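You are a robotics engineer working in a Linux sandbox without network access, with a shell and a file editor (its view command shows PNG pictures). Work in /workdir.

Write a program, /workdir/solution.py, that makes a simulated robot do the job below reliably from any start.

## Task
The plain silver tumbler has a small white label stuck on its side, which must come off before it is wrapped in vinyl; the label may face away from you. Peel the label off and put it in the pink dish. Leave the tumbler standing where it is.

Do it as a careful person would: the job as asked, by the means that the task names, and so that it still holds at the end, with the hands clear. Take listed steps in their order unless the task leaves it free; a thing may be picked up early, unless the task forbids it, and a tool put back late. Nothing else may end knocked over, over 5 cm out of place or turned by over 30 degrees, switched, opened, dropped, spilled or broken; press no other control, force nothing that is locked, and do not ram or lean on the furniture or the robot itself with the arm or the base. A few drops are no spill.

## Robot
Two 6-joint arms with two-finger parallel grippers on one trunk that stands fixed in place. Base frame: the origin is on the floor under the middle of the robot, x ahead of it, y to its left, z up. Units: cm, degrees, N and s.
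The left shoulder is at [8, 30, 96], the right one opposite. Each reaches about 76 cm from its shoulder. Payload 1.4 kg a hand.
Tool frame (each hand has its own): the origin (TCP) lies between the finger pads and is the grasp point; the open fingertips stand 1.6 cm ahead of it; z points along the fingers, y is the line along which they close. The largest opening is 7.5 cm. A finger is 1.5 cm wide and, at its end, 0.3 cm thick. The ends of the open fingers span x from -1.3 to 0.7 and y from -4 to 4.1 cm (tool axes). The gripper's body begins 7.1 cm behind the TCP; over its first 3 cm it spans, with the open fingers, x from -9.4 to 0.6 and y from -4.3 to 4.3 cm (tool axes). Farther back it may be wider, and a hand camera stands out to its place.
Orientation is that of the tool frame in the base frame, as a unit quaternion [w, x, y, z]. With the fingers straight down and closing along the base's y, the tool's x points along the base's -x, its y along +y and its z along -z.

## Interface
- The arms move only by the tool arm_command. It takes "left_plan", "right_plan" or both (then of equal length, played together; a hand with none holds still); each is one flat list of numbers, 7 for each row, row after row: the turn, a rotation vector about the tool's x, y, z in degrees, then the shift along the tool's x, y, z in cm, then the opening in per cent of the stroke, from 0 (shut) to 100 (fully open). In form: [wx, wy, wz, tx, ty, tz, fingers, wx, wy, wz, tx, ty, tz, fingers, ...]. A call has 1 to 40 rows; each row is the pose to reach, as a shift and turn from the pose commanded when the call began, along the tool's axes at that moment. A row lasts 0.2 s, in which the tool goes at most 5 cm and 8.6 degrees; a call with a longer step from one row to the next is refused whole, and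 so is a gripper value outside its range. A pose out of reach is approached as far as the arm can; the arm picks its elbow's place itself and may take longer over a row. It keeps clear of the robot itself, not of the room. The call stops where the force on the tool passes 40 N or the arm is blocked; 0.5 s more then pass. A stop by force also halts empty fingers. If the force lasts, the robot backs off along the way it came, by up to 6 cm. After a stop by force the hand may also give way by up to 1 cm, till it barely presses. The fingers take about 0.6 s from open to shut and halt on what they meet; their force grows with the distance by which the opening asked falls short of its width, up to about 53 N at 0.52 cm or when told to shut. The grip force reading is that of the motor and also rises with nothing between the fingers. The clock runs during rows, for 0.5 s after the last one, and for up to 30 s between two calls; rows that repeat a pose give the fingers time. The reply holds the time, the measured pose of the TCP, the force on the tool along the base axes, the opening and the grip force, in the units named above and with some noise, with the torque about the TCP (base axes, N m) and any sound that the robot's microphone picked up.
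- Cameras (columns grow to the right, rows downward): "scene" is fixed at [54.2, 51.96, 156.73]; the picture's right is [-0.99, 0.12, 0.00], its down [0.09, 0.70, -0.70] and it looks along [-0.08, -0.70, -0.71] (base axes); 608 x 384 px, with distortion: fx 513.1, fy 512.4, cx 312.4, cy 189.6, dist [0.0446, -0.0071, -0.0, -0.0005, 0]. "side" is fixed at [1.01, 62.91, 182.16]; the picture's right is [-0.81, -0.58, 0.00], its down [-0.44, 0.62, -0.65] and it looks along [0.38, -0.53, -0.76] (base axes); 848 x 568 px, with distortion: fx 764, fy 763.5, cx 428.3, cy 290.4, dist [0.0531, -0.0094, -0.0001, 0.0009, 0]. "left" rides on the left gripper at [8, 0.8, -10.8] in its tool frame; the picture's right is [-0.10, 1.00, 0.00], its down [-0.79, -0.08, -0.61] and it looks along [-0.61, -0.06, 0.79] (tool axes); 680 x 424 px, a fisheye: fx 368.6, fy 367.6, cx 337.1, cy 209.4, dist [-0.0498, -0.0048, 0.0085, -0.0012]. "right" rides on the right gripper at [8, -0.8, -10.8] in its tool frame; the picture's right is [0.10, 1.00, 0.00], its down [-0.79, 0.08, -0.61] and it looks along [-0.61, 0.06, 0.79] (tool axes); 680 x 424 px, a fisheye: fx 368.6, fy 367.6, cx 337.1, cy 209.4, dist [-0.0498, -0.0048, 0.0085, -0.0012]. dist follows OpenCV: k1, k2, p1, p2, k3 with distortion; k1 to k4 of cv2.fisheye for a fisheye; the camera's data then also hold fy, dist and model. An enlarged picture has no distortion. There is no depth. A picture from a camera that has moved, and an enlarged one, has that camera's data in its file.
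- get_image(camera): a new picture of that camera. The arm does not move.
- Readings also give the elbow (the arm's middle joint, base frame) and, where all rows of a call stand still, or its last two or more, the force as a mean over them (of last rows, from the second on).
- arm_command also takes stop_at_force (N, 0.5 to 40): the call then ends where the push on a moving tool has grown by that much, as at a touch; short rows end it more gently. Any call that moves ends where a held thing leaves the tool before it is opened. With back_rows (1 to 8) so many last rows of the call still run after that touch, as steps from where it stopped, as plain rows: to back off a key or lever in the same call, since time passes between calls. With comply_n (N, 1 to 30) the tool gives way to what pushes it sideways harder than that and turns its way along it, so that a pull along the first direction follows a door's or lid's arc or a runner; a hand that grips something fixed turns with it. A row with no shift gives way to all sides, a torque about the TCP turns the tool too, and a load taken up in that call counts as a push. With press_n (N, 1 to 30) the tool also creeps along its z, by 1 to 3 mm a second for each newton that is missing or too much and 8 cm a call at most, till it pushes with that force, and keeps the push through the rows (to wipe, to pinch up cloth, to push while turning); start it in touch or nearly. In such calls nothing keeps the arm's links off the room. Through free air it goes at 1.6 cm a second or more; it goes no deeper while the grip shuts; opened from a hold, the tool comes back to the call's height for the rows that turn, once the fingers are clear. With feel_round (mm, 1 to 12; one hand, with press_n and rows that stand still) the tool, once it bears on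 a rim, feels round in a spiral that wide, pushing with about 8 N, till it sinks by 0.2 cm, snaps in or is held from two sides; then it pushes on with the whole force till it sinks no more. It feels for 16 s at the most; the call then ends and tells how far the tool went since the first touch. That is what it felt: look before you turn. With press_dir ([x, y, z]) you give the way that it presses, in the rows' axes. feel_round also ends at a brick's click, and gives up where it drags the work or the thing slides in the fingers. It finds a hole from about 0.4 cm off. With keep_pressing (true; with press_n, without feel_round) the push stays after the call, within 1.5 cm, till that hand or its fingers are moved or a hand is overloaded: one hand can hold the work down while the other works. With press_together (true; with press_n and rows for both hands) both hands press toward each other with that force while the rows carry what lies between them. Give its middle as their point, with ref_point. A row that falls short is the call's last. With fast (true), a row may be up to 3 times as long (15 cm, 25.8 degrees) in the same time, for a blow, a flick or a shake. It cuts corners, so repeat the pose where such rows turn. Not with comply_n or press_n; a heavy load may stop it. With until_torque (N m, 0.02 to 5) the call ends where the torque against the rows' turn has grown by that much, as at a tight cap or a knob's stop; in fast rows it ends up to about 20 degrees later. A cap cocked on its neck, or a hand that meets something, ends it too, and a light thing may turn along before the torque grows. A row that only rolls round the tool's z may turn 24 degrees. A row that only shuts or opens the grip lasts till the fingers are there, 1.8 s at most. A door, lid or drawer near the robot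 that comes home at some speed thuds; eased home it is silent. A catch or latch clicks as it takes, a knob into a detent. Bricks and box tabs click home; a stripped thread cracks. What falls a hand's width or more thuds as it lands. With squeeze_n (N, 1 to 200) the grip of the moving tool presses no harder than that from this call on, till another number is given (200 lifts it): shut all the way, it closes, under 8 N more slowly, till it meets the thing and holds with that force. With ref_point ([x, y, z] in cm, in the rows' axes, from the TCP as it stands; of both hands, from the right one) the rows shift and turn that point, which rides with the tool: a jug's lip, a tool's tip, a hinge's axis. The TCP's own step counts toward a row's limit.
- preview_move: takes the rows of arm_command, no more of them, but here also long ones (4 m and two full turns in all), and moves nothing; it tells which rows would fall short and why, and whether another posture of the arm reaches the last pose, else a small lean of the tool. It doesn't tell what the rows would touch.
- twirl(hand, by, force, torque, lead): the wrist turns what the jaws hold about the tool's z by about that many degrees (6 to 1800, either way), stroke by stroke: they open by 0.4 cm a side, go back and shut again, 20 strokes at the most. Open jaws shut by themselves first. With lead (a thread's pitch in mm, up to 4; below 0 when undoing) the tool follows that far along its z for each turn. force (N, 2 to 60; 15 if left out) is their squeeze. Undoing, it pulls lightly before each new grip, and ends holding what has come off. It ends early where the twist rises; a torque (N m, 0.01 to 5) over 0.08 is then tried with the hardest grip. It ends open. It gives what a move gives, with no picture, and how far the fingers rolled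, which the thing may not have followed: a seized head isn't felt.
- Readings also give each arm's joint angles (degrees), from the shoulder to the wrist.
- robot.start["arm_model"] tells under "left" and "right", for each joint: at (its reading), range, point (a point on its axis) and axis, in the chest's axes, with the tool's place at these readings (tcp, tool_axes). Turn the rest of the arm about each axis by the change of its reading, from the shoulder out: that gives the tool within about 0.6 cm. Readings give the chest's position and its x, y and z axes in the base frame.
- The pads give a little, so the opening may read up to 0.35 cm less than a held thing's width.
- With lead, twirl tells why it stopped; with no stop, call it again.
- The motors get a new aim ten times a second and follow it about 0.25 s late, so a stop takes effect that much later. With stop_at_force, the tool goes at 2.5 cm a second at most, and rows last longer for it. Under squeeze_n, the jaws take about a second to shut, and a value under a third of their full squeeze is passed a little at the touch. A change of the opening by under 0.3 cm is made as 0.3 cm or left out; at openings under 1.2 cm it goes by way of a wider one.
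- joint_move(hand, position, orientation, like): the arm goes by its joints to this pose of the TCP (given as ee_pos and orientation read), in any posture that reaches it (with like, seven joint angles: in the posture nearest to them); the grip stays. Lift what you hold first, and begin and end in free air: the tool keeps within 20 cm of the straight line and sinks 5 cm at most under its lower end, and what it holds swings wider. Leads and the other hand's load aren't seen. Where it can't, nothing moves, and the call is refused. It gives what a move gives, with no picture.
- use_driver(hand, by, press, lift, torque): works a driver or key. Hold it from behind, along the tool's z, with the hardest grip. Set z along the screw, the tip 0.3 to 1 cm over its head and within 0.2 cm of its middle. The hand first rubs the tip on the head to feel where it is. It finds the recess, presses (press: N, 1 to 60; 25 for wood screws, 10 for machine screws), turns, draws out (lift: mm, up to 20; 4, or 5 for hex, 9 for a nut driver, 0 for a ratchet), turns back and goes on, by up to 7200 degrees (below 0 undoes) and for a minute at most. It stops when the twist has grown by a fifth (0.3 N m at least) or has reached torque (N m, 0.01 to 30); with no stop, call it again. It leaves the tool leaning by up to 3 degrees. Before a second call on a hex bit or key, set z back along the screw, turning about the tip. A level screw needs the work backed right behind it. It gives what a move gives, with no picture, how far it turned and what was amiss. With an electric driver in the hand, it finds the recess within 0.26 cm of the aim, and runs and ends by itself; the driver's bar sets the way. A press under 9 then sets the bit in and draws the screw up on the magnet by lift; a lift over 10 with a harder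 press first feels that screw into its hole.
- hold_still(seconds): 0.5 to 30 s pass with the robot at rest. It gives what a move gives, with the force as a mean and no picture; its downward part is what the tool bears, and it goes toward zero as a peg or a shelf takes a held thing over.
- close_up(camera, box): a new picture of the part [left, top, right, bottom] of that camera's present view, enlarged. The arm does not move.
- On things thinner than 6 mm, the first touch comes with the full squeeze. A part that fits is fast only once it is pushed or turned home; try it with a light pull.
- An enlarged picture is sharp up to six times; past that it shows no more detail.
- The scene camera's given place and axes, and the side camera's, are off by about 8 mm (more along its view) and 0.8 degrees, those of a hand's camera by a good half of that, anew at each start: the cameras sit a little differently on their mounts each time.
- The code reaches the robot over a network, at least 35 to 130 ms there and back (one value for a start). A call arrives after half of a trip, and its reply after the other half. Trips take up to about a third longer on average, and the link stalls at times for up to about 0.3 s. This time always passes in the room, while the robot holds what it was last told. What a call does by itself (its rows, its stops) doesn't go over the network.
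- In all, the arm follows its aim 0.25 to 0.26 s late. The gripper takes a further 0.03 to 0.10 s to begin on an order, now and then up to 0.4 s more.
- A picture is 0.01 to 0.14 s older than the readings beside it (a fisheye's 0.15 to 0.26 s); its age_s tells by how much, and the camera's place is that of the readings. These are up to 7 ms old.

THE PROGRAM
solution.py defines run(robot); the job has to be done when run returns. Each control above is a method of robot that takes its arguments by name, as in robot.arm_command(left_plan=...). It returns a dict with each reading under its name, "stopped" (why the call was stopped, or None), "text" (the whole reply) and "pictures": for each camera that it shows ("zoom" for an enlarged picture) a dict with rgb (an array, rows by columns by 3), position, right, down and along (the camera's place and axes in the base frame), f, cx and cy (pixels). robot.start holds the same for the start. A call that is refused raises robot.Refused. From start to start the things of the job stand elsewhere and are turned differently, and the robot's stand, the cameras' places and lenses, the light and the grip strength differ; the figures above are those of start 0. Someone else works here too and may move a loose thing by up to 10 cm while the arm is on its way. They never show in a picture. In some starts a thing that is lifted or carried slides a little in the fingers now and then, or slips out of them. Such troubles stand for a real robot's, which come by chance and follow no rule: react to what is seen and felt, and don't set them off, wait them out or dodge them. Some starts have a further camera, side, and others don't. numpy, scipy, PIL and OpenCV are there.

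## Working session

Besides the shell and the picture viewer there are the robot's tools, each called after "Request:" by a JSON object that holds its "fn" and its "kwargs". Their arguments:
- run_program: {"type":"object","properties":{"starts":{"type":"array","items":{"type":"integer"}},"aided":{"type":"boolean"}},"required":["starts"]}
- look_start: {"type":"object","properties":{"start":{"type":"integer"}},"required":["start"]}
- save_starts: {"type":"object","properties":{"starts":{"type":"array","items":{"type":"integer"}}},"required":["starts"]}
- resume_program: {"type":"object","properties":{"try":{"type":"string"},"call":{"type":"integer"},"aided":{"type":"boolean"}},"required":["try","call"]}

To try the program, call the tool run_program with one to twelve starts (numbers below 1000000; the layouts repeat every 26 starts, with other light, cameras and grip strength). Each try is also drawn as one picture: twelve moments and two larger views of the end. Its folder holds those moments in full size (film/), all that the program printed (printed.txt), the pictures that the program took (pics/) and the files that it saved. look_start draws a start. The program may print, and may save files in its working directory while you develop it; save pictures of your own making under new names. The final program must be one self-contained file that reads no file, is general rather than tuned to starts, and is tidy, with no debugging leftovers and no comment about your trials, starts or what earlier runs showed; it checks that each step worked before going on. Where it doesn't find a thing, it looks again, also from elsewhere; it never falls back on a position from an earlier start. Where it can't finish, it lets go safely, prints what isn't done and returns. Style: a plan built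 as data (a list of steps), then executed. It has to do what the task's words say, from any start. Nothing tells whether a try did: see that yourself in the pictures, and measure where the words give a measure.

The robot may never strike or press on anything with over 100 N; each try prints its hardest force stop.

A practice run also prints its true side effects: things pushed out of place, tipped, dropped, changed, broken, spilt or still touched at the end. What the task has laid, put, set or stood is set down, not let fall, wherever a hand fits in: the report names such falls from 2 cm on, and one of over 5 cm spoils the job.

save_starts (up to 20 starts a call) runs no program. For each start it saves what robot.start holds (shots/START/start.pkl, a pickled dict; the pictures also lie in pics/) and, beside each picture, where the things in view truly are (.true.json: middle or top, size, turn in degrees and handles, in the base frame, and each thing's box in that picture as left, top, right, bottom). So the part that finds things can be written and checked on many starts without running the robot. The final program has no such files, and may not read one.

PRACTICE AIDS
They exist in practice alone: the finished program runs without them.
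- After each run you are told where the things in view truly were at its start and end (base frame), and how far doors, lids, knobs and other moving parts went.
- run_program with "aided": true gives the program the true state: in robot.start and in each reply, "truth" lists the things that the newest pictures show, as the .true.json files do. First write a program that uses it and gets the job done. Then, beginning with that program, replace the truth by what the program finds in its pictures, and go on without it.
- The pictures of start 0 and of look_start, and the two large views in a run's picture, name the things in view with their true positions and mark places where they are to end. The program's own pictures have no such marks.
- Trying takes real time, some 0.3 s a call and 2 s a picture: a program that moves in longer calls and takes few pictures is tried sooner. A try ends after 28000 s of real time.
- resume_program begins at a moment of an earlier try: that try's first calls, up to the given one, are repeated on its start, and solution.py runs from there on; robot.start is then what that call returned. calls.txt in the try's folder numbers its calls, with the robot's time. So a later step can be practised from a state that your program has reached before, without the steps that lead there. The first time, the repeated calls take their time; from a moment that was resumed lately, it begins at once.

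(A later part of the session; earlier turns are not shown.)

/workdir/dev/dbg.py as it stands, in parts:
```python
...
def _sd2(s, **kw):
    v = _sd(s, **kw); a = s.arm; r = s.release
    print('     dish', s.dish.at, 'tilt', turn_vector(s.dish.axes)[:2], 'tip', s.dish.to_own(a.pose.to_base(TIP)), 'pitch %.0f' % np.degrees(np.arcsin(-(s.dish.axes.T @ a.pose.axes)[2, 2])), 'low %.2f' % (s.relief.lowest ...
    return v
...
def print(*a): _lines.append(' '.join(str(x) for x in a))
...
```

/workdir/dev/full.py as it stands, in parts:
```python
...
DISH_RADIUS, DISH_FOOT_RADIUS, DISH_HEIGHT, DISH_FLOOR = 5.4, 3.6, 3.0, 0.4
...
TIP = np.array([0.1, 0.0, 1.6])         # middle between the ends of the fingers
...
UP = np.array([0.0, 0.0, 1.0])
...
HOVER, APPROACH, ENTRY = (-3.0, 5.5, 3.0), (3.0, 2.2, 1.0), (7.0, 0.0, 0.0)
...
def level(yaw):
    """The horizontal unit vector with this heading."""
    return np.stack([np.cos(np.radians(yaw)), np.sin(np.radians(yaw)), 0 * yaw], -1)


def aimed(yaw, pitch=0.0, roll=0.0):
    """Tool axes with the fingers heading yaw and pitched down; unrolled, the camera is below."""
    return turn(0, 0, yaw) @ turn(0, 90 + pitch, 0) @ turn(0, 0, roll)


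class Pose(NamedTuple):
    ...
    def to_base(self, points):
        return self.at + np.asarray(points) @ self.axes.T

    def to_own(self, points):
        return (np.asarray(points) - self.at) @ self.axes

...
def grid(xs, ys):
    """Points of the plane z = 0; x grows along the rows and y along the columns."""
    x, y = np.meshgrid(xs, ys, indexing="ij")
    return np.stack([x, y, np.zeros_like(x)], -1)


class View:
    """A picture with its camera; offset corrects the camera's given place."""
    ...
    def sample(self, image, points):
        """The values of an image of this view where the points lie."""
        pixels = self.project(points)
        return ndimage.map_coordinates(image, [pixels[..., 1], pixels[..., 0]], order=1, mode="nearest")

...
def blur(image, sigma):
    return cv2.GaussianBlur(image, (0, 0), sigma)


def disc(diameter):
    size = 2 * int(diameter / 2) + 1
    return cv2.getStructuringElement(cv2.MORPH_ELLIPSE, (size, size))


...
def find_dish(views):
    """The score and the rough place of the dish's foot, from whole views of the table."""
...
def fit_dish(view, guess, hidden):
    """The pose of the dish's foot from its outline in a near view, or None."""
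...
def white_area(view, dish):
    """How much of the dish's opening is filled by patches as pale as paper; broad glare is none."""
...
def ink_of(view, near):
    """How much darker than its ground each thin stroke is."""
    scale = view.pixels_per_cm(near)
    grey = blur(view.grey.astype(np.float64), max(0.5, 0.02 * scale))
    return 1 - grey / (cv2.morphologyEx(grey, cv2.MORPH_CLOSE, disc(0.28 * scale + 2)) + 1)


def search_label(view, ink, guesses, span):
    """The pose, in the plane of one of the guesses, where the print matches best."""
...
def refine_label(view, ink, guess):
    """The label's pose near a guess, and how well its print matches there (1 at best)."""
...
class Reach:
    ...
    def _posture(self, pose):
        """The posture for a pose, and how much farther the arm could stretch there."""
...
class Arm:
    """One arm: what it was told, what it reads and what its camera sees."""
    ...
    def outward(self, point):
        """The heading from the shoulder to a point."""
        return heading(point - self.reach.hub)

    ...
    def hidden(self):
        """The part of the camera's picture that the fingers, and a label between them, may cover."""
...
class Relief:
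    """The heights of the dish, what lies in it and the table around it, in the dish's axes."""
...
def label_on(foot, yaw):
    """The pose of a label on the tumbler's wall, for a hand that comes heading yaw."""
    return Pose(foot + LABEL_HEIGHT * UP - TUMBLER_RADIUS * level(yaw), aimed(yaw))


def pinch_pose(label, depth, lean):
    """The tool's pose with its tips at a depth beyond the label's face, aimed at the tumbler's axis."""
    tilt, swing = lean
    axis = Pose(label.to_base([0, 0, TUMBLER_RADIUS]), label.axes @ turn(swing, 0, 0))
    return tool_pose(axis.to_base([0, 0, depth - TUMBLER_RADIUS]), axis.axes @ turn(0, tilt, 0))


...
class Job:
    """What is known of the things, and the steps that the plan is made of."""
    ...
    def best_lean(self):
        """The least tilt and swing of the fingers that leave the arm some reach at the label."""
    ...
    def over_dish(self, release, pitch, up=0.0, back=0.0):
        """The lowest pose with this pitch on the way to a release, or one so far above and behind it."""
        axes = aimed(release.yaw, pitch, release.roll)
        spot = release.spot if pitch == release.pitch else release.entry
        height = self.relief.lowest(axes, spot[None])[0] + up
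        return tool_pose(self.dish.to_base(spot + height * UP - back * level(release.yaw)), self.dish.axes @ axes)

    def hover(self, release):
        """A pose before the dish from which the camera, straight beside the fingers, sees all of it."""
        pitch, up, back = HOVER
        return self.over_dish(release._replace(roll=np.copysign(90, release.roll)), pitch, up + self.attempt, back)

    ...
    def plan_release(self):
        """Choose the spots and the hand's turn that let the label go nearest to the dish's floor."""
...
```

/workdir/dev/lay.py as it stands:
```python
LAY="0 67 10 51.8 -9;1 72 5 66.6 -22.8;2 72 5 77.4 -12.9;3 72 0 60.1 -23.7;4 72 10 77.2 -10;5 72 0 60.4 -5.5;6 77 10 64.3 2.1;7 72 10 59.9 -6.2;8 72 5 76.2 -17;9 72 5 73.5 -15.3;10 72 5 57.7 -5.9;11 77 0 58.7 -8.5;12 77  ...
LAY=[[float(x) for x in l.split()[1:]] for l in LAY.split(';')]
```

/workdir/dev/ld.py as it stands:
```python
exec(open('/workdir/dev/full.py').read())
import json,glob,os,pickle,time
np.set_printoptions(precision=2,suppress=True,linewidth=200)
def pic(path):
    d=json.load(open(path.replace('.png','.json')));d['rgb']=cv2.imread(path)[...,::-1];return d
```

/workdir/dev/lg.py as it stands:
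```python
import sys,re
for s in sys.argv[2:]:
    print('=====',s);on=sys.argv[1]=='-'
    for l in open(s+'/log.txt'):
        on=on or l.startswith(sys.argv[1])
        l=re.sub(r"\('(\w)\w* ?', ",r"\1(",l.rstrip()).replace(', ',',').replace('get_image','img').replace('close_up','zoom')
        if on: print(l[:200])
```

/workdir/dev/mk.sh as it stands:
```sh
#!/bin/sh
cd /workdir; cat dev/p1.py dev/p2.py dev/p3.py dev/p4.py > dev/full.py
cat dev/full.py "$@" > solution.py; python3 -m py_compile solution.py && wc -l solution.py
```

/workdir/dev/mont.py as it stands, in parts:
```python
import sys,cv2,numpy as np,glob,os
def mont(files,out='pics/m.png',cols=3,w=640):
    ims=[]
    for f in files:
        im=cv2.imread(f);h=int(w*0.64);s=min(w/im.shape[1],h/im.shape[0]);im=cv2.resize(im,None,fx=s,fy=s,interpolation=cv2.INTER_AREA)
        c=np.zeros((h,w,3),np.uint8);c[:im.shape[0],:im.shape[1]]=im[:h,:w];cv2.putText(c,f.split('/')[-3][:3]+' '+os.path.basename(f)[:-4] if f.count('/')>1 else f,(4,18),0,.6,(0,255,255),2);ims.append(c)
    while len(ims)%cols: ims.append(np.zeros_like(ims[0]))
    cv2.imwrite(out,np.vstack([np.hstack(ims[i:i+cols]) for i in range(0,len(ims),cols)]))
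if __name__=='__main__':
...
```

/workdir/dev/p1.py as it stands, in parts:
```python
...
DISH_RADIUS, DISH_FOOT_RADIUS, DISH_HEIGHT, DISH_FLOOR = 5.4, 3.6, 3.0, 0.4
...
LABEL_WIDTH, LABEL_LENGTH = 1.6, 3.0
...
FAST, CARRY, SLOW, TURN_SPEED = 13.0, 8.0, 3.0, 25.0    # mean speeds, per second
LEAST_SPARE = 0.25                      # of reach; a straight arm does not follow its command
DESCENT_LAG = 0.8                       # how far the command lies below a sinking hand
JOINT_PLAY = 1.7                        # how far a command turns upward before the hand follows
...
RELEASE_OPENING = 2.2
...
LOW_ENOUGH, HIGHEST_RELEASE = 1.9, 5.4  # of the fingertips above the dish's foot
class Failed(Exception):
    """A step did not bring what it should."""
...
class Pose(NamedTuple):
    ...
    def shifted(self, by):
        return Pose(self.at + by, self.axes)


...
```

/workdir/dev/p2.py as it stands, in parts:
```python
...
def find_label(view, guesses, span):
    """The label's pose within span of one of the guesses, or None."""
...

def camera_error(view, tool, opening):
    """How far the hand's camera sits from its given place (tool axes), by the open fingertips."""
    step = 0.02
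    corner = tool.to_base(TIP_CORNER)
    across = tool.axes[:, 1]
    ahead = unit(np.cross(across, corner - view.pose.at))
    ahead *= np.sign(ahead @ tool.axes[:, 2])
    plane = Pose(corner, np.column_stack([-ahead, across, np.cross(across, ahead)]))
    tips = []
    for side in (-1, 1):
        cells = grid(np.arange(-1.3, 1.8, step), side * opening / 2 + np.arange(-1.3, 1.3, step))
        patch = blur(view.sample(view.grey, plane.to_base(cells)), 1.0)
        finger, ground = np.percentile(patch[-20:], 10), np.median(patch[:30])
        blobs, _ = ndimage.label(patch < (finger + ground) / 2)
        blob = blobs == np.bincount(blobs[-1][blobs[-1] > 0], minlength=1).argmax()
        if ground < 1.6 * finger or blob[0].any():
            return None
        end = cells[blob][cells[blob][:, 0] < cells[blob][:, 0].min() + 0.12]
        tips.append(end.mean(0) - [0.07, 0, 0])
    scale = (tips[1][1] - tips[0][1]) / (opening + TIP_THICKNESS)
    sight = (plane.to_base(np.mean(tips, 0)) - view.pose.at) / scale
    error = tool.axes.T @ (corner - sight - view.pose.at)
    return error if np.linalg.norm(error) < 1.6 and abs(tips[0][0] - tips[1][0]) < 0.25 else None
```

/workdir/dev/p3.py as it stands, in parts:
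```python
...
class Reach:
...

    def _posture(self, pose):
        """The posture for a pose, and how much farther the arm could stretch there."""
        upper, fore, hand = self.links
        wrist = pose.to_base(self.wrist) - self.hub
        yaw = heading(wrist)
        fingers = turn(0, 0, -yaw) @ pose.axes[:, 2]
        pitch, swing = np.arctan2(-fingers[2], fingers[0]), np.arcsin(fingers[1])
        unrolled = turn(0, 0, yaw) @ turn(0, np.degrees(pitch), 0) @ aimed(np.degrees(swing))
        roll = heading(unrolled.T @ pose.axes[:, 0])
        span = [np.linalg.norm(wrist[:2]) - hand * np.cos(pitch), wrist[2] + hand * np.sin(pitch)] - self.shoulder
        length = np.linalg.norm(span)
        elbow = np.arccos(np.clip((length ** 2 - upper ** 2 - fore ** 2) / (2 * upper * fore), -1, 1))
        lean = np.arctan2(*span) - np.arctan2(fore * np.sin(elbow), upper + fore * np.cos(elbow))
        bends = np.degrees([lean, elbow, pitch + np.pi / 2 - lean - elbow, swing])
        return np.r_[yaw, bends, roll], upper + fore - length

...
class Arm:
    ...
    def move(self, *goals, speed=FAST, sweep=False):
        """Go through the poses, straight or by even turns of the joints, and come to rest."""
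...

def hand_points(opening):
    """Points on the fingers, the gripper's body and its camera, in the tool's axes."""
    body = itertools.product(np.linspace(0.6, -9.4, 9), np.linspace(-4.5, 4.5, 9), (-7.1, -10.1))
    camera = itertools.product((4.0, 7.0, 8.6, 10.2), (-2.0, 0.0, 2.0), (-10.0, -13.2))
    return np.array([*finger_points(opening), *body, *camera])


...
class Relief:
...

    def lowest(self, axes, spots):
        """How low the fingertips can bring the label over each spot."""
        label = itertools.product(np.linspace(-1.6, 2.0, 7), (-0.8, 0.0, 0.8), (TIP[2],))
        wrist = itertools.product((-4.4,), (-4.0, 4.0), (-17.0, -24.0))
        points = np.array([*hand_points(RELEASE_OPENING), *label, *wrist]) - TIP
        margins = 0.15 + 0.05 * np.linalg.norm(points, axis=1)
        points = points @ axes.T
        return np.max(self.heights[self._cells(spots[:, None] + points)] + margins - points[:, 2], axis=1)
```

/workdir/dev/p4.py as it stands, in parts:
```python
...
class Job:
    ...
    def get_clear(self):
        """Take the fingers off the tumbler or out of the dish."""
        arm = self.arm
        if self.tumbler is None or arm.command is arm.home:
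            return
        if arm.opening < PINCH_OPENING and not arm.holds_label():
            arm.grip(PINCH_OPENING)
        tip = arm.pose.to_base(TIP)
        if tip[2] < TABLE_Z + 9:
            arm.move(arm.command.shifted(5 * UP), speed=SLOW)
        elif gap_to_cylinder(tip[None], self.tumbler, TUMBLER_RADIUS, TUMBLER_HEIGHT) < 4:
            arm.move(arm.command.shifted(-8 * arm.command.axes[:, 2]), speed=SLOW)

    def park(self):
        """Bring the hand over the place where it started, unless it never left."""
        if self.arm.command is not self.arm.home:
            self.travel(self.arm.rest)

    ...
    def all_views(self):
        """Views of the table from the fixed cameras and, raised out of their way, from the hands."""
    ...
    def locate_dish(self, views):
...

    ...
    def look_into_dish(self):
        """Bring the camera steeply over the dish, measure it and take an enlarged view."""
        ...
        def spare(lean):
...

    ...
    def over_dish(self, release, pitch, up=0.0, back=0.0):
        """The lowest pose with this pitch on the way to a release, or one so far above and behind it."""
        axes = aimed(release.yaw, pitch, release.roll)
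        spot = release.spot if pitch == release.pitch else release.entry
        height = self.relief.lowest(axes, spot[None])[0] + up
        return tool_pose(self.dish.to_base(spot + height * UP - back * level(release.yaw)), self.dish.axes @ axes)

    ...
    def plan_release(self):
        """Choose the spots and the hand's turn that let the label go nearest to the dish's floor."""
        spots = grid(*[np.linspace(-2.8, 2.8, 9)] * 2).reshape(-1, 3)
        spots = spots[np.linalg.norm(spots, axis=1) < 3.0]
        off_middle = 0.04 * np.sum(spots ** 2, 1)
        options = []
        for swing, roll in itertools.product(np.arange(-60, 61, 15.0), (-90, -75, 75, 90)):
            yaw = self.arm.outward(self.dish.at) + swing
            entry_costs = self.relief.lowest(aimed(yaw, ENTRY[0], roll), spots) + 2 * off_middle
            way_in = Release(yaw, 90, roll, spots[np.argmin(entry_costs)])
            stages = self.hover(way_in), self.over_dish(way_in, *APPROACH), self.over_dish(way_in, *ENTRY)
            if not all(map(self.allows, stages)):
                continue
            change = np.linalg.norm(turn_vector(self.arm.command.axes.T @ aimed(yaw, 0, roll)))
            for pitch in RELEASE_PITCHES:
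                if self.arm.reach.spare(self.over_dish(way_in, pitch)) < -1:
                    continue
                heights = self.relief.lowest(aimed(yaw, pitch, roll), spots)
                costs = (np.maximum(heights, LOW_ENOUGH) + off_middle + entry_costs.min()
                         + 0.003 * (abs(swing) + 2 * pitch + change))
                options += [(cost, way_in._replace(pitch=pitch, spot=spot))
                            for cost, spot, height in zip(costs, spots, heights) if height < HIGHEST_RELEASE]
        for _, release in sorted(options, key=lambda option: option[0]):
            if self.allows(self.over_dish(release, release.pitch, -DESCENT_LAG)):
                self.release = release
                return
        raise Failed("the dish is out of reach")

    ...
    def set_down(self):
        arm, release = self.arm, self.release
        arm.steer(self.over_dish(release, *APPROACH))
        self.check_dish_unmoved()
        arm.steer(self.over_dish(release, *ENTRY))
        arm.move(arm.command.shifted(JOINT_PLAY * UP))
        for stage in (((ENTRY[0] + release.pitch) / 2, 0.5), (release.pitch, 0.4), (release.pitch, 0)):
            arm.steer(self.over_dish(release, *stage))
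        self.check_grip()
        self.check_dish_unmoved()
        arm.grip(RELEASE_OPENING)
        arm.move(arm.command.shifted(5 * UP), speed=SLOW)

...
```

```bash
cd /workdir && dev/mk.sh dev/dbg.py && cat > dev/t10.py <<'EOF'
exec(open('/workdir/dev/ld.py').read());exec(open('dev/lay.py').read())
class R: pass
def f(i):
    rng=np.random.default_rng(i)
    r=R();r.start=pickle.load(open(f'shots/{i}/start.pkl','rb'));L=LAY[i]
    j=Job(r);j.tumbler=np.r_[L[:2],80.];j.dish=Pose(np.r_[L[2:],80.],np.eye(3));j.label=label_on(j.tumbler,0.)
    j.arm=a=max(j.arms,key=j.merit)
    c=grid(*[np.arange(-.8,.9,.2)]*2).reshape(-1,3);c=c[np.linalg.norm(c,axis=1)<1.0];w=level(rng.uniform(0,360))
    j.relief=Relief(np.concatenate([c+1.5*w,c-1.1*w]));lean=j.best_lean();a.command=pinch_pose(j.label,-9,lean)
    t0=time.time();j.plan_release();dt=time.time()-t0;r=j.release
    h=lambda p:j.dish.to_own(j.over_dish(r,p).to_base(TIP))[2]
    sp=lambda p:a.reach._posture(p)[1]
    ps=[j.hover(r),j.over_dish(r,*APPROACH),j.over_dish(r,*ENTRY),j.over_dish(r,r.pitch),j.over_dish(r,r.pitch,5)]
    return ' '.join(map(str,(i,a.side[0],r.entry[:2],r.spot[:2],'sw %.0f p %d r %d'%(r.yaw-a.outward(j.dish.at),r.pitch,r.roll),'z %.1f %.1f %.1f'%(h(7),h((7+r.pitch)/2),h(r.pitch)),'stretch',np.array([sp(p) for p in ps]).round(1),'label %.1f'%sp(pinch_pose(j.label,.5,lean)),'%.1fs'%dt)))
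from multiprocessing import Pool
print('\n'.join(Pool(4).map(f,range(26))))
EOF
OMP_NUM_THREADS=1 timeout 300 python3 dev/t10.py; python3 dev/lg.py 'carry' runs/036_start41 | head -30; python3 -c "
import pickle;s=pickle.load(open('shots/0/start.pkl','rb'));m=s['arm_model']['left'];print(m['at'],m['range'])"
```

```text
1171 solution.py
0 l [-2.1  0.7] [-0.7  1.4] sw 0 p 60 r 75 z 5.5 4.0 2.0 stretch [23.4 21.2 19.9  5.7  4.5] label 16.0 1.7s
1 r [-2.1  0. ] [ 0.7 -2.1] sw 0 p 60 r -75 z 5.5 4.0 2.3 stretch [22.7 20.5 19.1  3.1  1.9] label 3.8 1.9s
2 r [-1.4 -0.7] [0. 0.] sw 15 p 36 r -75 z 5.6 4.6 3.2 stretch [10.5  8.4  7.1  0.7  0.2] label 3.7 1.4s
3 r [-0.7  0.7] [-1.4  0.7] sw -45 p 60 r -75 z 5.8 3.7 2.2 stretch [14.5 13.9 13.2  3.5  2.3] label 6.6 0.7s
4 r [-2.1 -0.7] [-0.7  0.7] sw 15 p 36 r -75 z 5.5 4.6 3.4 stretch [10.7  8.5  7.2  0.7  0.1] label 1.3 2.2s
5 l [-1.4  0.7] [-1.4  0. ] sw 30 p 60 r -75 z 5.6 3.8 2.0 stretch [17.3 15.6 14.5  1.5  0.3] label 6.6 1.9s
6 l [-1.4  0.7] [0.  1.4] sw 0 p 60 r 75 z 5.6 3.8 2.3 stretch [18.6 16.5 15.1  0.5 -0.6] label 6.9 1.9s
7 l [-1.4  0.7] [0.  1.4] sw 0 p 60 r 90 z 5.6 4.0 2.1 stretch [18.3 16.  14.7  1.5  0.5] label 11.5 1.7s
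8 r [-1.4 -0.7] [-0.7  0. ] sw 15 p 45 r -75 z 5.6 4.3 2.8 stretch [12.5 10.4  9.1  0.5 -0.3] label 3.7 1.4s
9 r [-2.1 -0.7] [ 0.  -1.4] sw 0 p 48 r -75 z 5.5 4.3 2.3 stretch [14.9 12.7 11.4  0.7 -0.2] label 3.7 1.3s
10 l [-1.4  0.7] [ 0.  -2.1] sw 15 p 60 r -75 z 5.6 3.9 2.3 stretch [20.9 18.8 17.5  1.2  0.1] label 9.3 1.8s
11 l [-2.1  0.7] [-0.7  1.4] sw 0 p 60 r 75 z 5.5 4.0 2.0 stretch [18.4 16.3 14.9  0.6 -0.5] label 2.4 1.8s
12 r [-1.4  0.7] [-1.4  0. ] sw -30 p 57 r -75 z 5.6 3.9 2.2 stretch [19.3 18.1 17.1  6.6  5.4] label 0.9 0.7s
13 r [-2.1 -0.7] [-0.7 -1.4] sw 30 p 60 r -75 z 5.5 4.0 2.0 stretch [18.6 16.8 15.7  1.9  0.8] label 0.9 1.9s
14 r [-1.4 -0.7] [-1.4 -0.7] sw 15 p 33 r -75 z 5.6 4.7 3.8 stretch [8.1 6.  4.7 0.7 0.1] label 0.9 2.1s
15 r [-1.4  0.7] [-1.4  0.7] sw -30 p 60 r 75 z 5.6 3.8 2.0 stretch [18.4 16.7 15.6  3.   1.9] label 1.3 1.8s
16 r [-1.4 -0.7] [ 1.4 -1.4] sw 0 p 60 r -75 z 5.6 3.8 2.3 stretch [20.5 18.4 17.   1.  -0.2] label 3.7 1.9s
17 l [-2.1  0.7] [-1.4  0. ] sw 15 p 60 r -75 z 5.5 4.0 2.3 stretch [19.8 17.6 16.3  1.8  0.6] label 13.5 1.3s
18 r [-1.4 -0.7] [ 0.  -1.4] sw 15 p 51 r -75 z 5.6 4.1 2.3 stretch [15.3 13.2 11.9  0.8 -0.1] label 3.8 1.6s
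19 r [-0.7 -2.1] [-1.4 -0.7] sw 30 p 60 r 75 z 5.5 4.0 2.0 stretch [18.2 17.  16.   4.4  3.2] label 1.3 1.2s
20 r [-2.1 -0.7] [-0.7 -1.4] sw 0 p 57 r -75 z 5.5 4.1 2.1 stretch [18.2 16.1 14.7  1.2  0.1] label 7.5 1.5s
21 r [-2.1 -0.7] [-1.4  0. ] sw 0 p 60 r 75 z 5.5 4.0 2.0 stretch [24.1 22.  20.6  6.2  5. ] label 3.7 1.4s
22 r [-1.4 -0.7] [-0.7 -1.4] sw 0 p 60 r -90 z 5.6 3.9 2.2 stretch [24.1 21.8 20.5  7.6  6.3] label 6.7 1.3s
23 r [-1.4  0.7] [-1.4  0.7] sw -15 p 60 r 75 z 5.6 3.8 2.0 stretch [18.1 16.  14.7  1.2  0. ] label 0.9 1.2s
24 l [-2.1  0. ] [-0.7 -1.4] sw 30 p 54 r -75 z 5.5 4.2 2.2 stretch [17.  15.2 14.1  1.9  0.8] label 16.0 1.1s
25 l [-1.4  1.4] [-1.4  0.7] sw 0 p 60 r -75 z 5.6 3.9 2.0 stretch [21.8 19.6 18.3  4.1  3. ] label 13.5 1.2s
===== runs/036_start41
carry it to the dish
  #28 t=52.1 left [60.15,-3.29,90.88] w=1.56  [s([59.6,-3.6,93.1])]
  #29 img [s([59.6,-3.6,93.1],-36.0,94),s([65.1,-7.5,81.5],-147.0,0),b([72.0,10.0,90.2],-180.0,0)]
     dish [66.21 -7.94 76.77] tilt [1.46 4.47] tip [-5.72  4.25 13.59] pitch -4 low 7.93 plan [-1.4  0.7] [0.  1.4] [-32.  45.  75.] spare 7.6
set it down in the dish
  #30 t=56.0 left [63.29,-6.26,85.98] w=1.56  [s([62.9,-6.7,88.0])]
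  #31 img [s([62.9,-6.7,88.0],-130.0,89),s([65.1,-7.5,81.5],-147.0,0),b([72.0,10.0,90.2],-180.0,0)]
     shows 36 of 36
  #32 t=58.6 left [63.88,-6.85,82.83] w=1.56  [s([63.5,-7.5,84.7])]
  #33 t=60.0 left [63.71,-6.71,82.77] w=1.56  [s([63.4,-7.4,84.5])]
  #34 t=62.1 left [63.69,-6.78,82.24] w=1.56  [s([63.6,-7.8,83.2])]
  #35 t=64.1 left [63.29,-4.69,79.42] w=1.56  [s([65.3,-7.3,84.7])]
  trouble: DIVERGED [ 1.   -0.47  3.08] [-3.53 -1.47 -0.34] rows 7 spare [4.47 2.06 0.25 0.25]
t: 64.1
left_ee_pos: [63.29,-4.69,79.42]
left_orientation: [0.304,0.758,0.567,0.11]
left_ft_force: [11.4,-8.3,-4.2]
left_mean force: [6.85,-5.39,-1.85]
left_torque: [0.13,0.04,0.0]
left_grip_width: 1.56
left_grip_force: 6.8
left_joint angles: [35.0,80.8,0.0,25.2,36.2,91.0,-71.8]
left_elbow: [28.99,13.89,100.21]
right_ee_pos: [39.74,-30.34,88.43]
right_orientation: [0.001,0.001,1.0,-0.004]
right_ft_force: [0.2,-0.4,-0.4]
right_mean force: [-0.18,0.36,-0.32]
right_torque: [0.01,0.0,0.01]
right_grip_width: 7.49
[-0.31, 26.77, 0.0, 93.24, 59.99, 89.52, -0.29] [[-148.0, 173.0], [-88.0, 118.0], [0.0, 0.0], [2.0, 175.0], [-88.0, 88.0], [2.0, 178.0], [-118.0, 118.0]]
```

```bash
cd /workdir && cat > dev/t21.py <<'EOF'
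exec(open('/workdir/dev/ld.py').read())
import sys
class R: pass
r=R();r.start=pickle.load(open('shots/4/start.pkl','rb'))
def white2(view, dish, t=0.12, n=0.1):
    step = 0.1
    opening = grid(*[np.arange(-DISH_RADIUS, DISH_RADIUS, step)] * 2)
    within = np.linalg.norm(opening, axis=-1) < DISH_RADIUS - 0.4
    points = dish.to_base(opening + DISH_HEIGHT * UP)
    red, green = (view.sample(np.log(blur(view.rgb[..., c], 1.5) + 6), points) for c in (0, 1))
    pink = np.median((red - green)[within])
    pale = (pink - red + green) * within
    narrow = cv2.morphologyEx(pale, cv2.MORPH_TOPHAT, disc(2.3 / step)) > n
    bright = green > np.median(green[within]) - 0.25
    return np.sum((pale > t) & narrow & bright) * step ** 2
def f(d):
    fs=sorted(glob.glob(d+'/pics/*.png'));out=[]
    for a,b in zip(fs,fs[1:]):
        if a.endswith(('left.png','right.png')) and b.endswith('zoom.png') and int(os.path.basename(a)[:3])+1==int(os.path.basename(b)[:3]):
            arm=Arm(r,a.split('_')[-1][:-4]);arm.width=7.5 if not out else 2.2
            v=View(pic(a));dish=fit_dish(v,Pose(find_dish([v])[1],np.eye(3)),arm.hidden())
            if dish is None: continue
            z=View(pic(b));out.append('%s:%.1f/%.1f/%.1f'%(os.path.basename(b)[:3],white_area(z,dish),white2(z,dish),white2(z,dish,.13,.13)))
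    return ' '.join([d[5:],*out])
from multiprocessing import Pool
print('\n'.join(Pool(4).map(f,sorted(glob.glob(sys.argv[1])))))
EOF
OMP_NUM_THREADS=1 timeout 500 python3 dev/t21.py 'runs/03[2-6]_*'
```

```text
032_start12 007:0.8/0.8/0.8 050:3.0/3.2/3.2
032_start13 007:0.8/0.9/0.8 059:3.9/4.3/4.2
032_start14 007:0.9/1.0/1.0 050:3.9/4.6/4.5
032_start23 007:0.9/1.0/1.0 049:1.7/2.2/2.1
033_start23 007:0.9/1.0/1.0 049:3.9/4.2/4.1
034_start13 009:0.8/0.8/0.8 097:3.9/4.3/4.2
034_start19 009:0.7/0.8/0.8 058:3.9/4.3/4.2
034_start23 009:0.9/1.0/1.0 051:3.5/3.8/3.7
034_start3 009:0.9/1.0/1.0 061:4.1/4.6/4.4
034_start4 009:0.9/1.1/1.0 072:4.0/4.5/4.4
034_start9 009:0.8/0.9/0.9 051:4.0/4.4/4.2
035_start13 011:0.8/0.8/0.8 056:4.0/4.3/4.2
035_start19 011:0.8/0.8/0.8 054:3.9/4.3/4.2
035_start26 011:0.6/3.2/2.0 053:3.4/4.1/3.8 065:3.5/3.7/3.6
035_start27 011:0.8/0.9/0.9 053:4.1/4.5/4.3
035_start3 013:0.8/1.0/1.0 055:3.8/4.2/4.1
035_start31 011:0.7/1.3/0.9 053:3.9/4.1/4.1
035_start32 010:0.7/0.8/0.8 052:2.7/3.2/3.1
035_start4 011:0.9/1.0/1.0 055:4.0/4.4/4.4
036_start30 011:0.8/0.8/0.8 053:3.9/4.3/4.2
036_start34 011:0.8/0.8/0.8 054:3.9/4.2/4.1
036_start36 011:0.7/0.8/0.7 053:3.8/4.1/4.1
036_start37 011:0.7/5.9/4.6 050:2.2/9.5/8.4
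036_start40 011:0.9/1.1/1.0 053:1.3/3.7/3.6 066:1.6/4.0/3.8
036_start41 011:0.7/0.7/0.7 053:3.5/3.8/3.8
036_start42 013:0.8/0.8/0.8 056:3.9/4.2/4.1
036_start43 011:0.7/0.8/0.7 050:3.9/4.2/4.2
```

```bash
cd /workdir && python3 dev/mont.py 4 380 runs/036_start40/pics/011_zoom.png runs/036_start40/pics/053_zoom.png runs/036_start37/pics/011_zoom.png runs/036_start37/pics/050_zoom.png runs/035_start26/pics/011_zoom.png runs/035_start26/pics/053_zoom.png runs/032_start23/pics/007_zoom.png runs/032_start23/pics/049_zoom.png
```

```text
(no output)
```

View /workdir/pics/m.png

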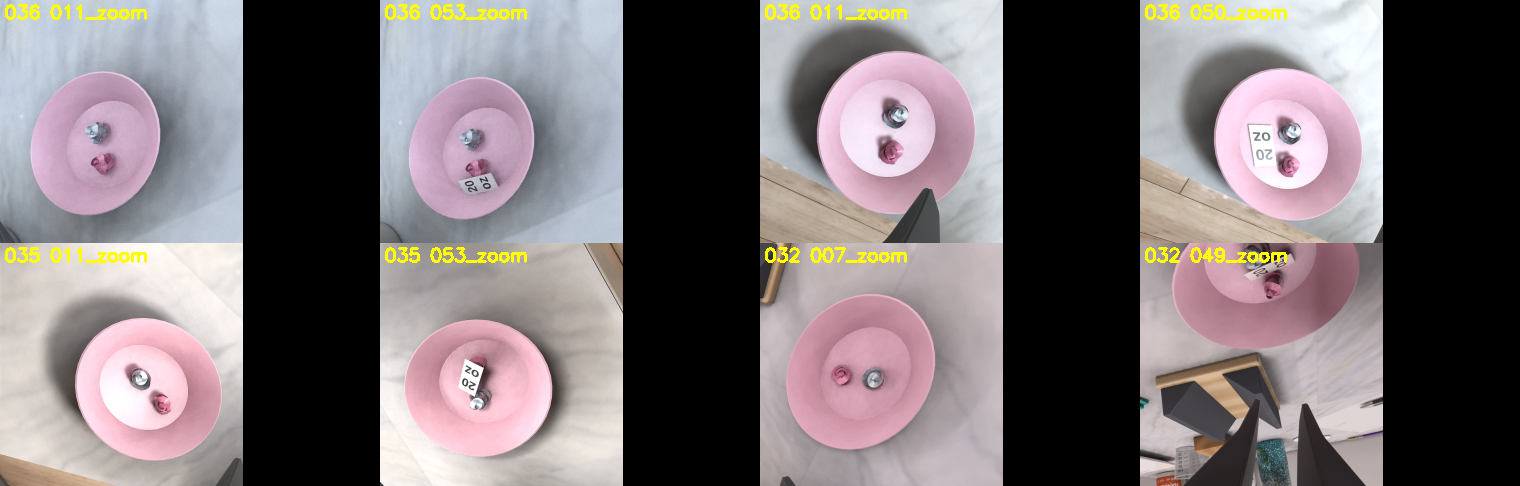

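```bash
cd /workdir && python3 - <<'EOF'
s=open('dev/t21.py').read()
s=s.replace("out.append('%s:%.1f/%.1f/%.1f'%(os.path.basename(b)[:3],white_area(z,dish),white2(z,dish),white2(z,dish,.13,.13)))",
"t0=time.time();gs=[Pose(dish.to_base(UP),dish.axes@aimed(y,90)) for y in range(0,360,15)];ink=ink_of(z,gs[0].at);gs=[Pose(z.pose.at+k*(g.at-z.pose.at),g.axes) for k in(.85,1,1.15) for g in gs];m,l=refine_label(z,ink,search_label(z,ink,gs,4));out.append('%s:%.1f m%.2f %s %.1fs'%(os.path.basename(b)[:3],white_area(z,dish),m,dish.to_own(l.at).round(1) if m>.7 else '',time.time()-t0))")
open('dev/t22.py','w').write(s)
EOF
OMP_NUM_THREADS=1 timeout 500 python3 dev/t22.py 'runs/03[2-6]_*'
```

```text
032_start12 007:0.8 m0.42  0.9s 050:3.0 m0.55  1.3s
032_start13 007:0.8 m0.50  1.3s 059:3.9 m1.00 [-1.9 -0.   0.8] 0.8s
032_start14 007:0.9 m0.51  0.9s 050:3.9 m1.00 [-2.2 -0.4  1.1] 1.0s
032_start23 007:0.9 m0.40  1.4s 049:1.7 m0.43  0.9s
033_start23 007:0.9 m0.38  0.8s 049:3.9 m0.88 [-2.   1.   1.6] 0.4s
034_start13 009:0.8 m0.49  0.5s 097:3.9 m1.00 [-1.8 -0.1  0.8] 0.3s
034_start19 009:0.7 m0.48  0.9s 058:3.9 m1.00 [-1.5  1.4  0.6] 1.1s
034_start23 009:0.9 m0.38  1.3s 051:3.5 m1.00 [-1.5  1.4  1.3] 0.8s
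034_start3 009:0.9 m0.44  0.4s 061:4.1 m1.00 [-0.2  1.8  0.7] 0.3s
034_start4 009:0.9 m0.50  0.4s 072:4.0 m1.00 [-2.3  0.2  0.7] 0.4s
034_start9 009:0.8 m0.39  0.9s 051:4.0 m1.00 [-2.5 -1.   0.9] 0.7s
035_start13 011:0.8 m0.47  0.8s 056:4.0 m1.00 [-1.6 -0.2  0.8] 0.8s
035_start19 011:0.8 m0.47  0.8s 054:3.9 m1.00 [-1.6  1.6  0.6] 0.6s
035_start26 011:0.6 m0.49  0.8s 053:3.4 m1.00 [-0.2 -0.8  1.9] 0.8s 065:3.5 m1.00 [-0.2 -0.9  1.8] 0.8s
035_start27 011:0.8 m0.43  0.8s 053:4.1 m1.00 [-0.2 -1.   1.5] 0.8s
035_start3 013:0.8 m0.44  0.9s 055:3.8 m0.97 [-0.4  1.5  0.7] 0.9s
035_start31 011:0.7 m0.49  0.9s 053:3.9 m1.00 [-2.  -0.5  0.7] 0.8s
035_start32 010:0.7 m0.51  1.0s 052:2.7 m0.62  1.0s
035_start4 011:0.9 m0.55  0.9s 055:4.0 m1.00 [-2.1  0.2  0.7] 0.7s
036_start30 011:0.8 m0.52  1.1s 053:3.9 m1.00 [-1.3  1.2  0.8] 1.2s
036_start34 011:0.8 m0.56  1.0s 054:3.9 m1.00 [-1.7  0.9  0.7] 1.1s
036_start36 011:0.7 m0.46  1.3s 053:3.8 m1.00 [-1.4  0.8  0.6] 0.5s
036_start37 011:0.7 m0.58  1.1s 050:2.2 m0.97 [-1.   1.6  1. ] 0.4s
036_start40 011:0.9 m0.47  0.4s 053:1.3 m1.00 [-2.6  1.   1.1] 0.3s 066:1.6 m1.00 [-2.6  1.   1.1] 0.3s
036_start41 011:0.7 m0.62  0.9s 053:3.5 m1.00 [-1.6  1.6  0.9] 1.2s
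036_start42 013:0.8 m0.48  1.1s 056:3.9 m1.00 [1.6 0.8 0.8] 0.3s
036_start43 011:0.7 m0.44  0.4s 050:3.9 m1.00 [-1.7  0.5  0.7] 0.4s
```

```bash
cd /workdir && python3 - <<'EOF'
def sub(f,a,b):
    s=open(f).read();assert s.count(a)==1,(f,a,s.count(a));open(f,'w').write(s.replace(a,b))
sub('dev/p1.py','''LEAST_SPARE = 0.25                      # of reach; a straight arm does not follow its command
''','''LEAST_SPARE, AMPLE_SPARE = 0.25, 3.3    # of reach; a nearly straight arm follows its command badly
''')
sub('dev/p3.py','''    def _posture(self, pose):''','''    def _posture(self, pose):''')
sub('dev/p3.py','''    def lowest(self, axes, spots):
        """How low the fingertips can bring the label over each spot."""''','''    def lowest(self, axes, spots, opening):
        """How low the fingertips can bring the label over each spot."""''')
sub('dev/p3.py','hand_points(RELEASE_OPENING)','hand_points(opening)')
sub('dev/p4.py','''        spot = release.spot if pitch == release.pitch else release.entry
        height = self.relief.lowest(axes, spot[None])[0] + up
''','''        spot, opening = (release.spot, RELEASE_OPENING) if pitch == release.pitch else (release.entry, LABEL_WIDTH)
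        height = self.relief.lowest(axes, spot[None], opening)[0] + up
''')
sub('dev/p4.py','''self.relief.lowest(aimed(yaw, ENTRY[0], roll), spots) + 2 * off_middle''','''self.relief.lowest(aimed(yaw, ENTRY[0], roll), spots, LABEL_WIDTH) + off_middle''')
sub('dev/p4.py','''                if self.arm.reach.spare(self.over_dish(way_in, pitch)) < -1:
                    continue
                heights = self.relief.lowest(aimed(yaw, pitch, roll), spots)
                costs = (np.maximum(heights, LOW_ENOUGH) + off_middle + entry_costs.min()
                         + 0.003 * (abs(swing) + 2 * pitch + change))
''','''                at_entry = self.over_dish(way_in, pitch)
                spares = self.arm.reach.spare(at_entry) - (spots - way_in.entry) @ level(outward)
                if spares.max() < 0:
                    continue
                heights = self.relief.lowest(aimed(yaw, pitch, roll), spots, RELEASE_OPENING)
                costs = (np.maximum(heights, LOW_ENOUGH) + off_middle + entry_costs.min()
                         + 0.25 * np.maximum(AMPLE_SPARE - spares, 0) + 0.003 * (abs(swing) + 2 * pitch + change))
''')
sub('dev/p4.py','''        options = []
        for swing, roll in itertools.product(np.arange(-60, 61, 15.0), (-90, -75, 75, 90)):
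            yaw = self.arm.outward(self.dish.at) + swing
''','''        outward = self.arm.outward(self.dish.at)
        options = []
        for swing, roll in itertools.product(np.arange(-60, 61, 15.0), (-90, -75, 75, 90)):
            yaw = outward + swing
''')
sub('dev/p4.py','''(ENTRY[0] + release.pitch) / 2, 0.5)''','''(ENTRY[0] + release.pitch) / 2, 0.2)''')
sub('dev/p4.py','''        arm.move(arm.command.shifted(5 * UP), speed=SLOW)

    def check_dish(self):
        if self.attempt:
            self.locate_dish(self.all_views())
        if white_area(self.look_into_dish(), self.dish) < self.white_before + 0.7:
            raise Failed("the label is not seen in the dish")
''','''        arm.move(arm.command.shifted(5 * UP - 2 * level(release.yaw)), speed=SLOW)

    def check_dish(self):
        if self.attempt:
            self.locate_dish(self.all_views())
        view = self.look_into_dish()
        if white_area(view, self.dish) < self.white_before + 0.7 and not shows_print(view, self.dish):
            raise Failed("the label is not seen in the dish")
''')
sub('dev/p2.py','''def camera_error(view, tool, opening):''','''def shows_print(view, dish):
    """Whether the label lies in the dish with its print up."""
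    lying = [Pose(dish.to_base(UP), dish.axes @ aimed(yaw, 90)) for yaw in range(0, 360, 15)]
    label = find_label(view, lying, DISH_FOOT_RADIUS + 0.5)
    return label is not None and np.linalg.norm(dish.to_own(label.at)[:2]) < DISH_RADIUS


def camera_error(view, tool, opening):''')
sub('dev/dbg.py',"[None] * [1, 1, 0])[0]","[None] * [1, 1, 0], 1.6)[0]")
sub('dev/t10.py',"j.over_dish(r,r.pitch,5)]","j.over_dish(r,r.pitch,5,2)]")
EOF
dev/mk.sh dev/dbg.py; OMP_NUM_THREADS=1 timeout 300 python3 dev/t10.py
```

```text
1182 solution.py
0 l [-2.8  0.7] [-0.7  1.4] sw 0 p 60 r 75 z 5.1 3.8 2.0 stretch [23.8 21.6 20.2  5.7  6.4] label 16.0 1.5s
1 r [-2.8  0. ] [0.  2.1] sw 0 p 57 r 75 z 5.1 3.9 2.3 stretch [23.4 21.2 19.8  4.5  5.3] label 3.8 2.1s
2 r [-2.1 -0.7] [0. 0.] sw 15 p 36 r -75 z 5.2 4.3 3.2 stretch [11.2  9.   7.7  0.7  2.1] label 3.7 1.1s
3 r [-2.1  0.7] [-1.4  0.7] sw -45 p 60 r -75 z 5.2 3.7 2.2 stretch [15.6 15.1 14.3  3.5  3.2] label 6.6 0.7s
4 r [-2.8  0. ] [-0.7 -0.7] sw -15 p 30 r 90 z 5.0 4.4 4.1 stretch [11.1  8.9  7.6  3.3  4.8] label 1.3 1.2s
5 l [-2.1  0.7] [-0.7 -1.4] sw 15 p 51 r -75 z 5.2 3.9 2.3 stretch [19.5 17.3 16.   3.8  4.7] label 6.6 1.7s
6 l [-2.8  0.7] [0.  1.4] sw -15 p 54 r 75 z 5.1 3.9 2.3 stretch [20.5 18.3 17.   3.8  4.6] label 6.9 1.9s
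7 l [-2.1  2.1] [-0.7  0.7] sw -15 p 54 r 75 z 5.0 4.0 2.2 stretch [20.3 18.1 16.8  3.9  4.7] label 11.5 1.8s
8 r [-2.8  0. ] [0. 0.] sw 15 p 36 r -75 z 5.1 4.3 3.2 stretch [13.8 11.6 10.3  2.7  4.1] label 3.7 1.1s
9 r [-2.8  0. ] [-0.7 -0.7] sw 15 p 45 r -75 z 5.1 4.1 2.8 stretch [16.  13.8 12.5  3.   4. ] label 3.7 1.7s
10 l [-2.8  0.7] [0.  1.4] sw -15 p 57 r 75 z 5.1 3.8 2.3 stretch [22.1 19.9 18.5  4.4  5.1] label 9.3 1.6s
11 l [-2.8  0. ] [-0.7  0.7] sw 15 p 54 r -75 z 5.1 3.9 2.3 stretch [19.2 17.  15.7  3.5  4.3] label 2.4 1.7s
12 r [-2.1  0.7] [-1.4 -0.7] sw -30 p 60 r -90 z 5.2 3.8 2.1 stretch [19.9 18.3 17.4  6.6  6.8] label 0.9 0.7s
13 r [-2.8  0. ] [-0.7 -1.4] sw 0 p 54 r -75 z 5.1 4.0 2.3 stretch [20.1 17.9 16.5  3.7  4.6] label 0.9 1.6s
14 r [-2.8  0. ] [-2.1  0. ] sw -15 p 27 r 90 z 5.0 4.5 4.3 stretch [9.3 7.1 5.8 3.2 4.9] label 0.9 1.0s
15 r [-2.8  0. ] [-1.4  0.7] sw -30 p 60 r 75 z 5.1 3.9 2.0 stretch [19.9 18.1 17.   3.   3.5] label 1.3 1.8s
16 r [-2.8  0. ] [-1.4  0.7] sw -30 p 60 r 75 z 5.1 3.9 2.3 stretch [20.4 18.6 17.5  3.5  3.9] label 3.7 1.8s
17 l [-2.8  0. ] [-1.4 -0.7] sw 15 p 54 r -75 z 5.1 3.9 2.4 stretch [19.8 17.6 16.3  3.8  4.6] label 13.5 1.3s
18 r [-2.1 -0.7] [ 0.  -0.7] sw 15 p 45 r -75 z 5.2 4.1 2.6 stretch [16.  13.8 12.5  2.8  3.9] label 3.8 1.5s
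19 r [ 0.  -2.8] [-1.4 -0.7] sw 30 p 60 r 75 z 5.1 3.8 2.0 stretch [17.6 16.4 15.4  4.4  4.6] label 1.3 0.8s
20 r [-2.8  0. ] [-0.7  0.7] sw 0 p 48 r 75 z 5.1 4.0 2.3 stretch [18.7 16.5 15.2  4.2  5.2] label 7.5 1.5s
21 r [-2.8  0. ] [-1.4 -0.7] sw -15 p 60 r -75 z 5.1 3.9 2.0 stretch [21.8 19.9 18.6  4.6  5.1] label 3.7 0.9s
22 r [-2.1 -2.1] [-1.4  0.7] sw 30 p 57 r 90 z 5.0 3.9 2.0 stretch [17.3 15.7 14.8  4.2  4.6] label 6.7 1.0s
23 r [-2.8  0. ] [-0.7  0.7] sw -15 p 51 r 75 z 5.1 4.0 2.3 stretch [19.5 17.3 16.   4.   4.9] label 0.9 1.3s
24 l [-2.8  0. ] [-0.7 -0.7] sw 30 p 51 r -75 z 5.1 4.0 2.3 stretch [17.5 15.7 14.6  3.3  3.9] label 16.0 1.0s
25 l [-2.1  2.1] [-1.4  0.7] sw 0 p 60 r -75 z 5.0 3.8 2.0 stretch [22.8 20.5 19.1  4.1  4.9] label 13.5 0.8s
```

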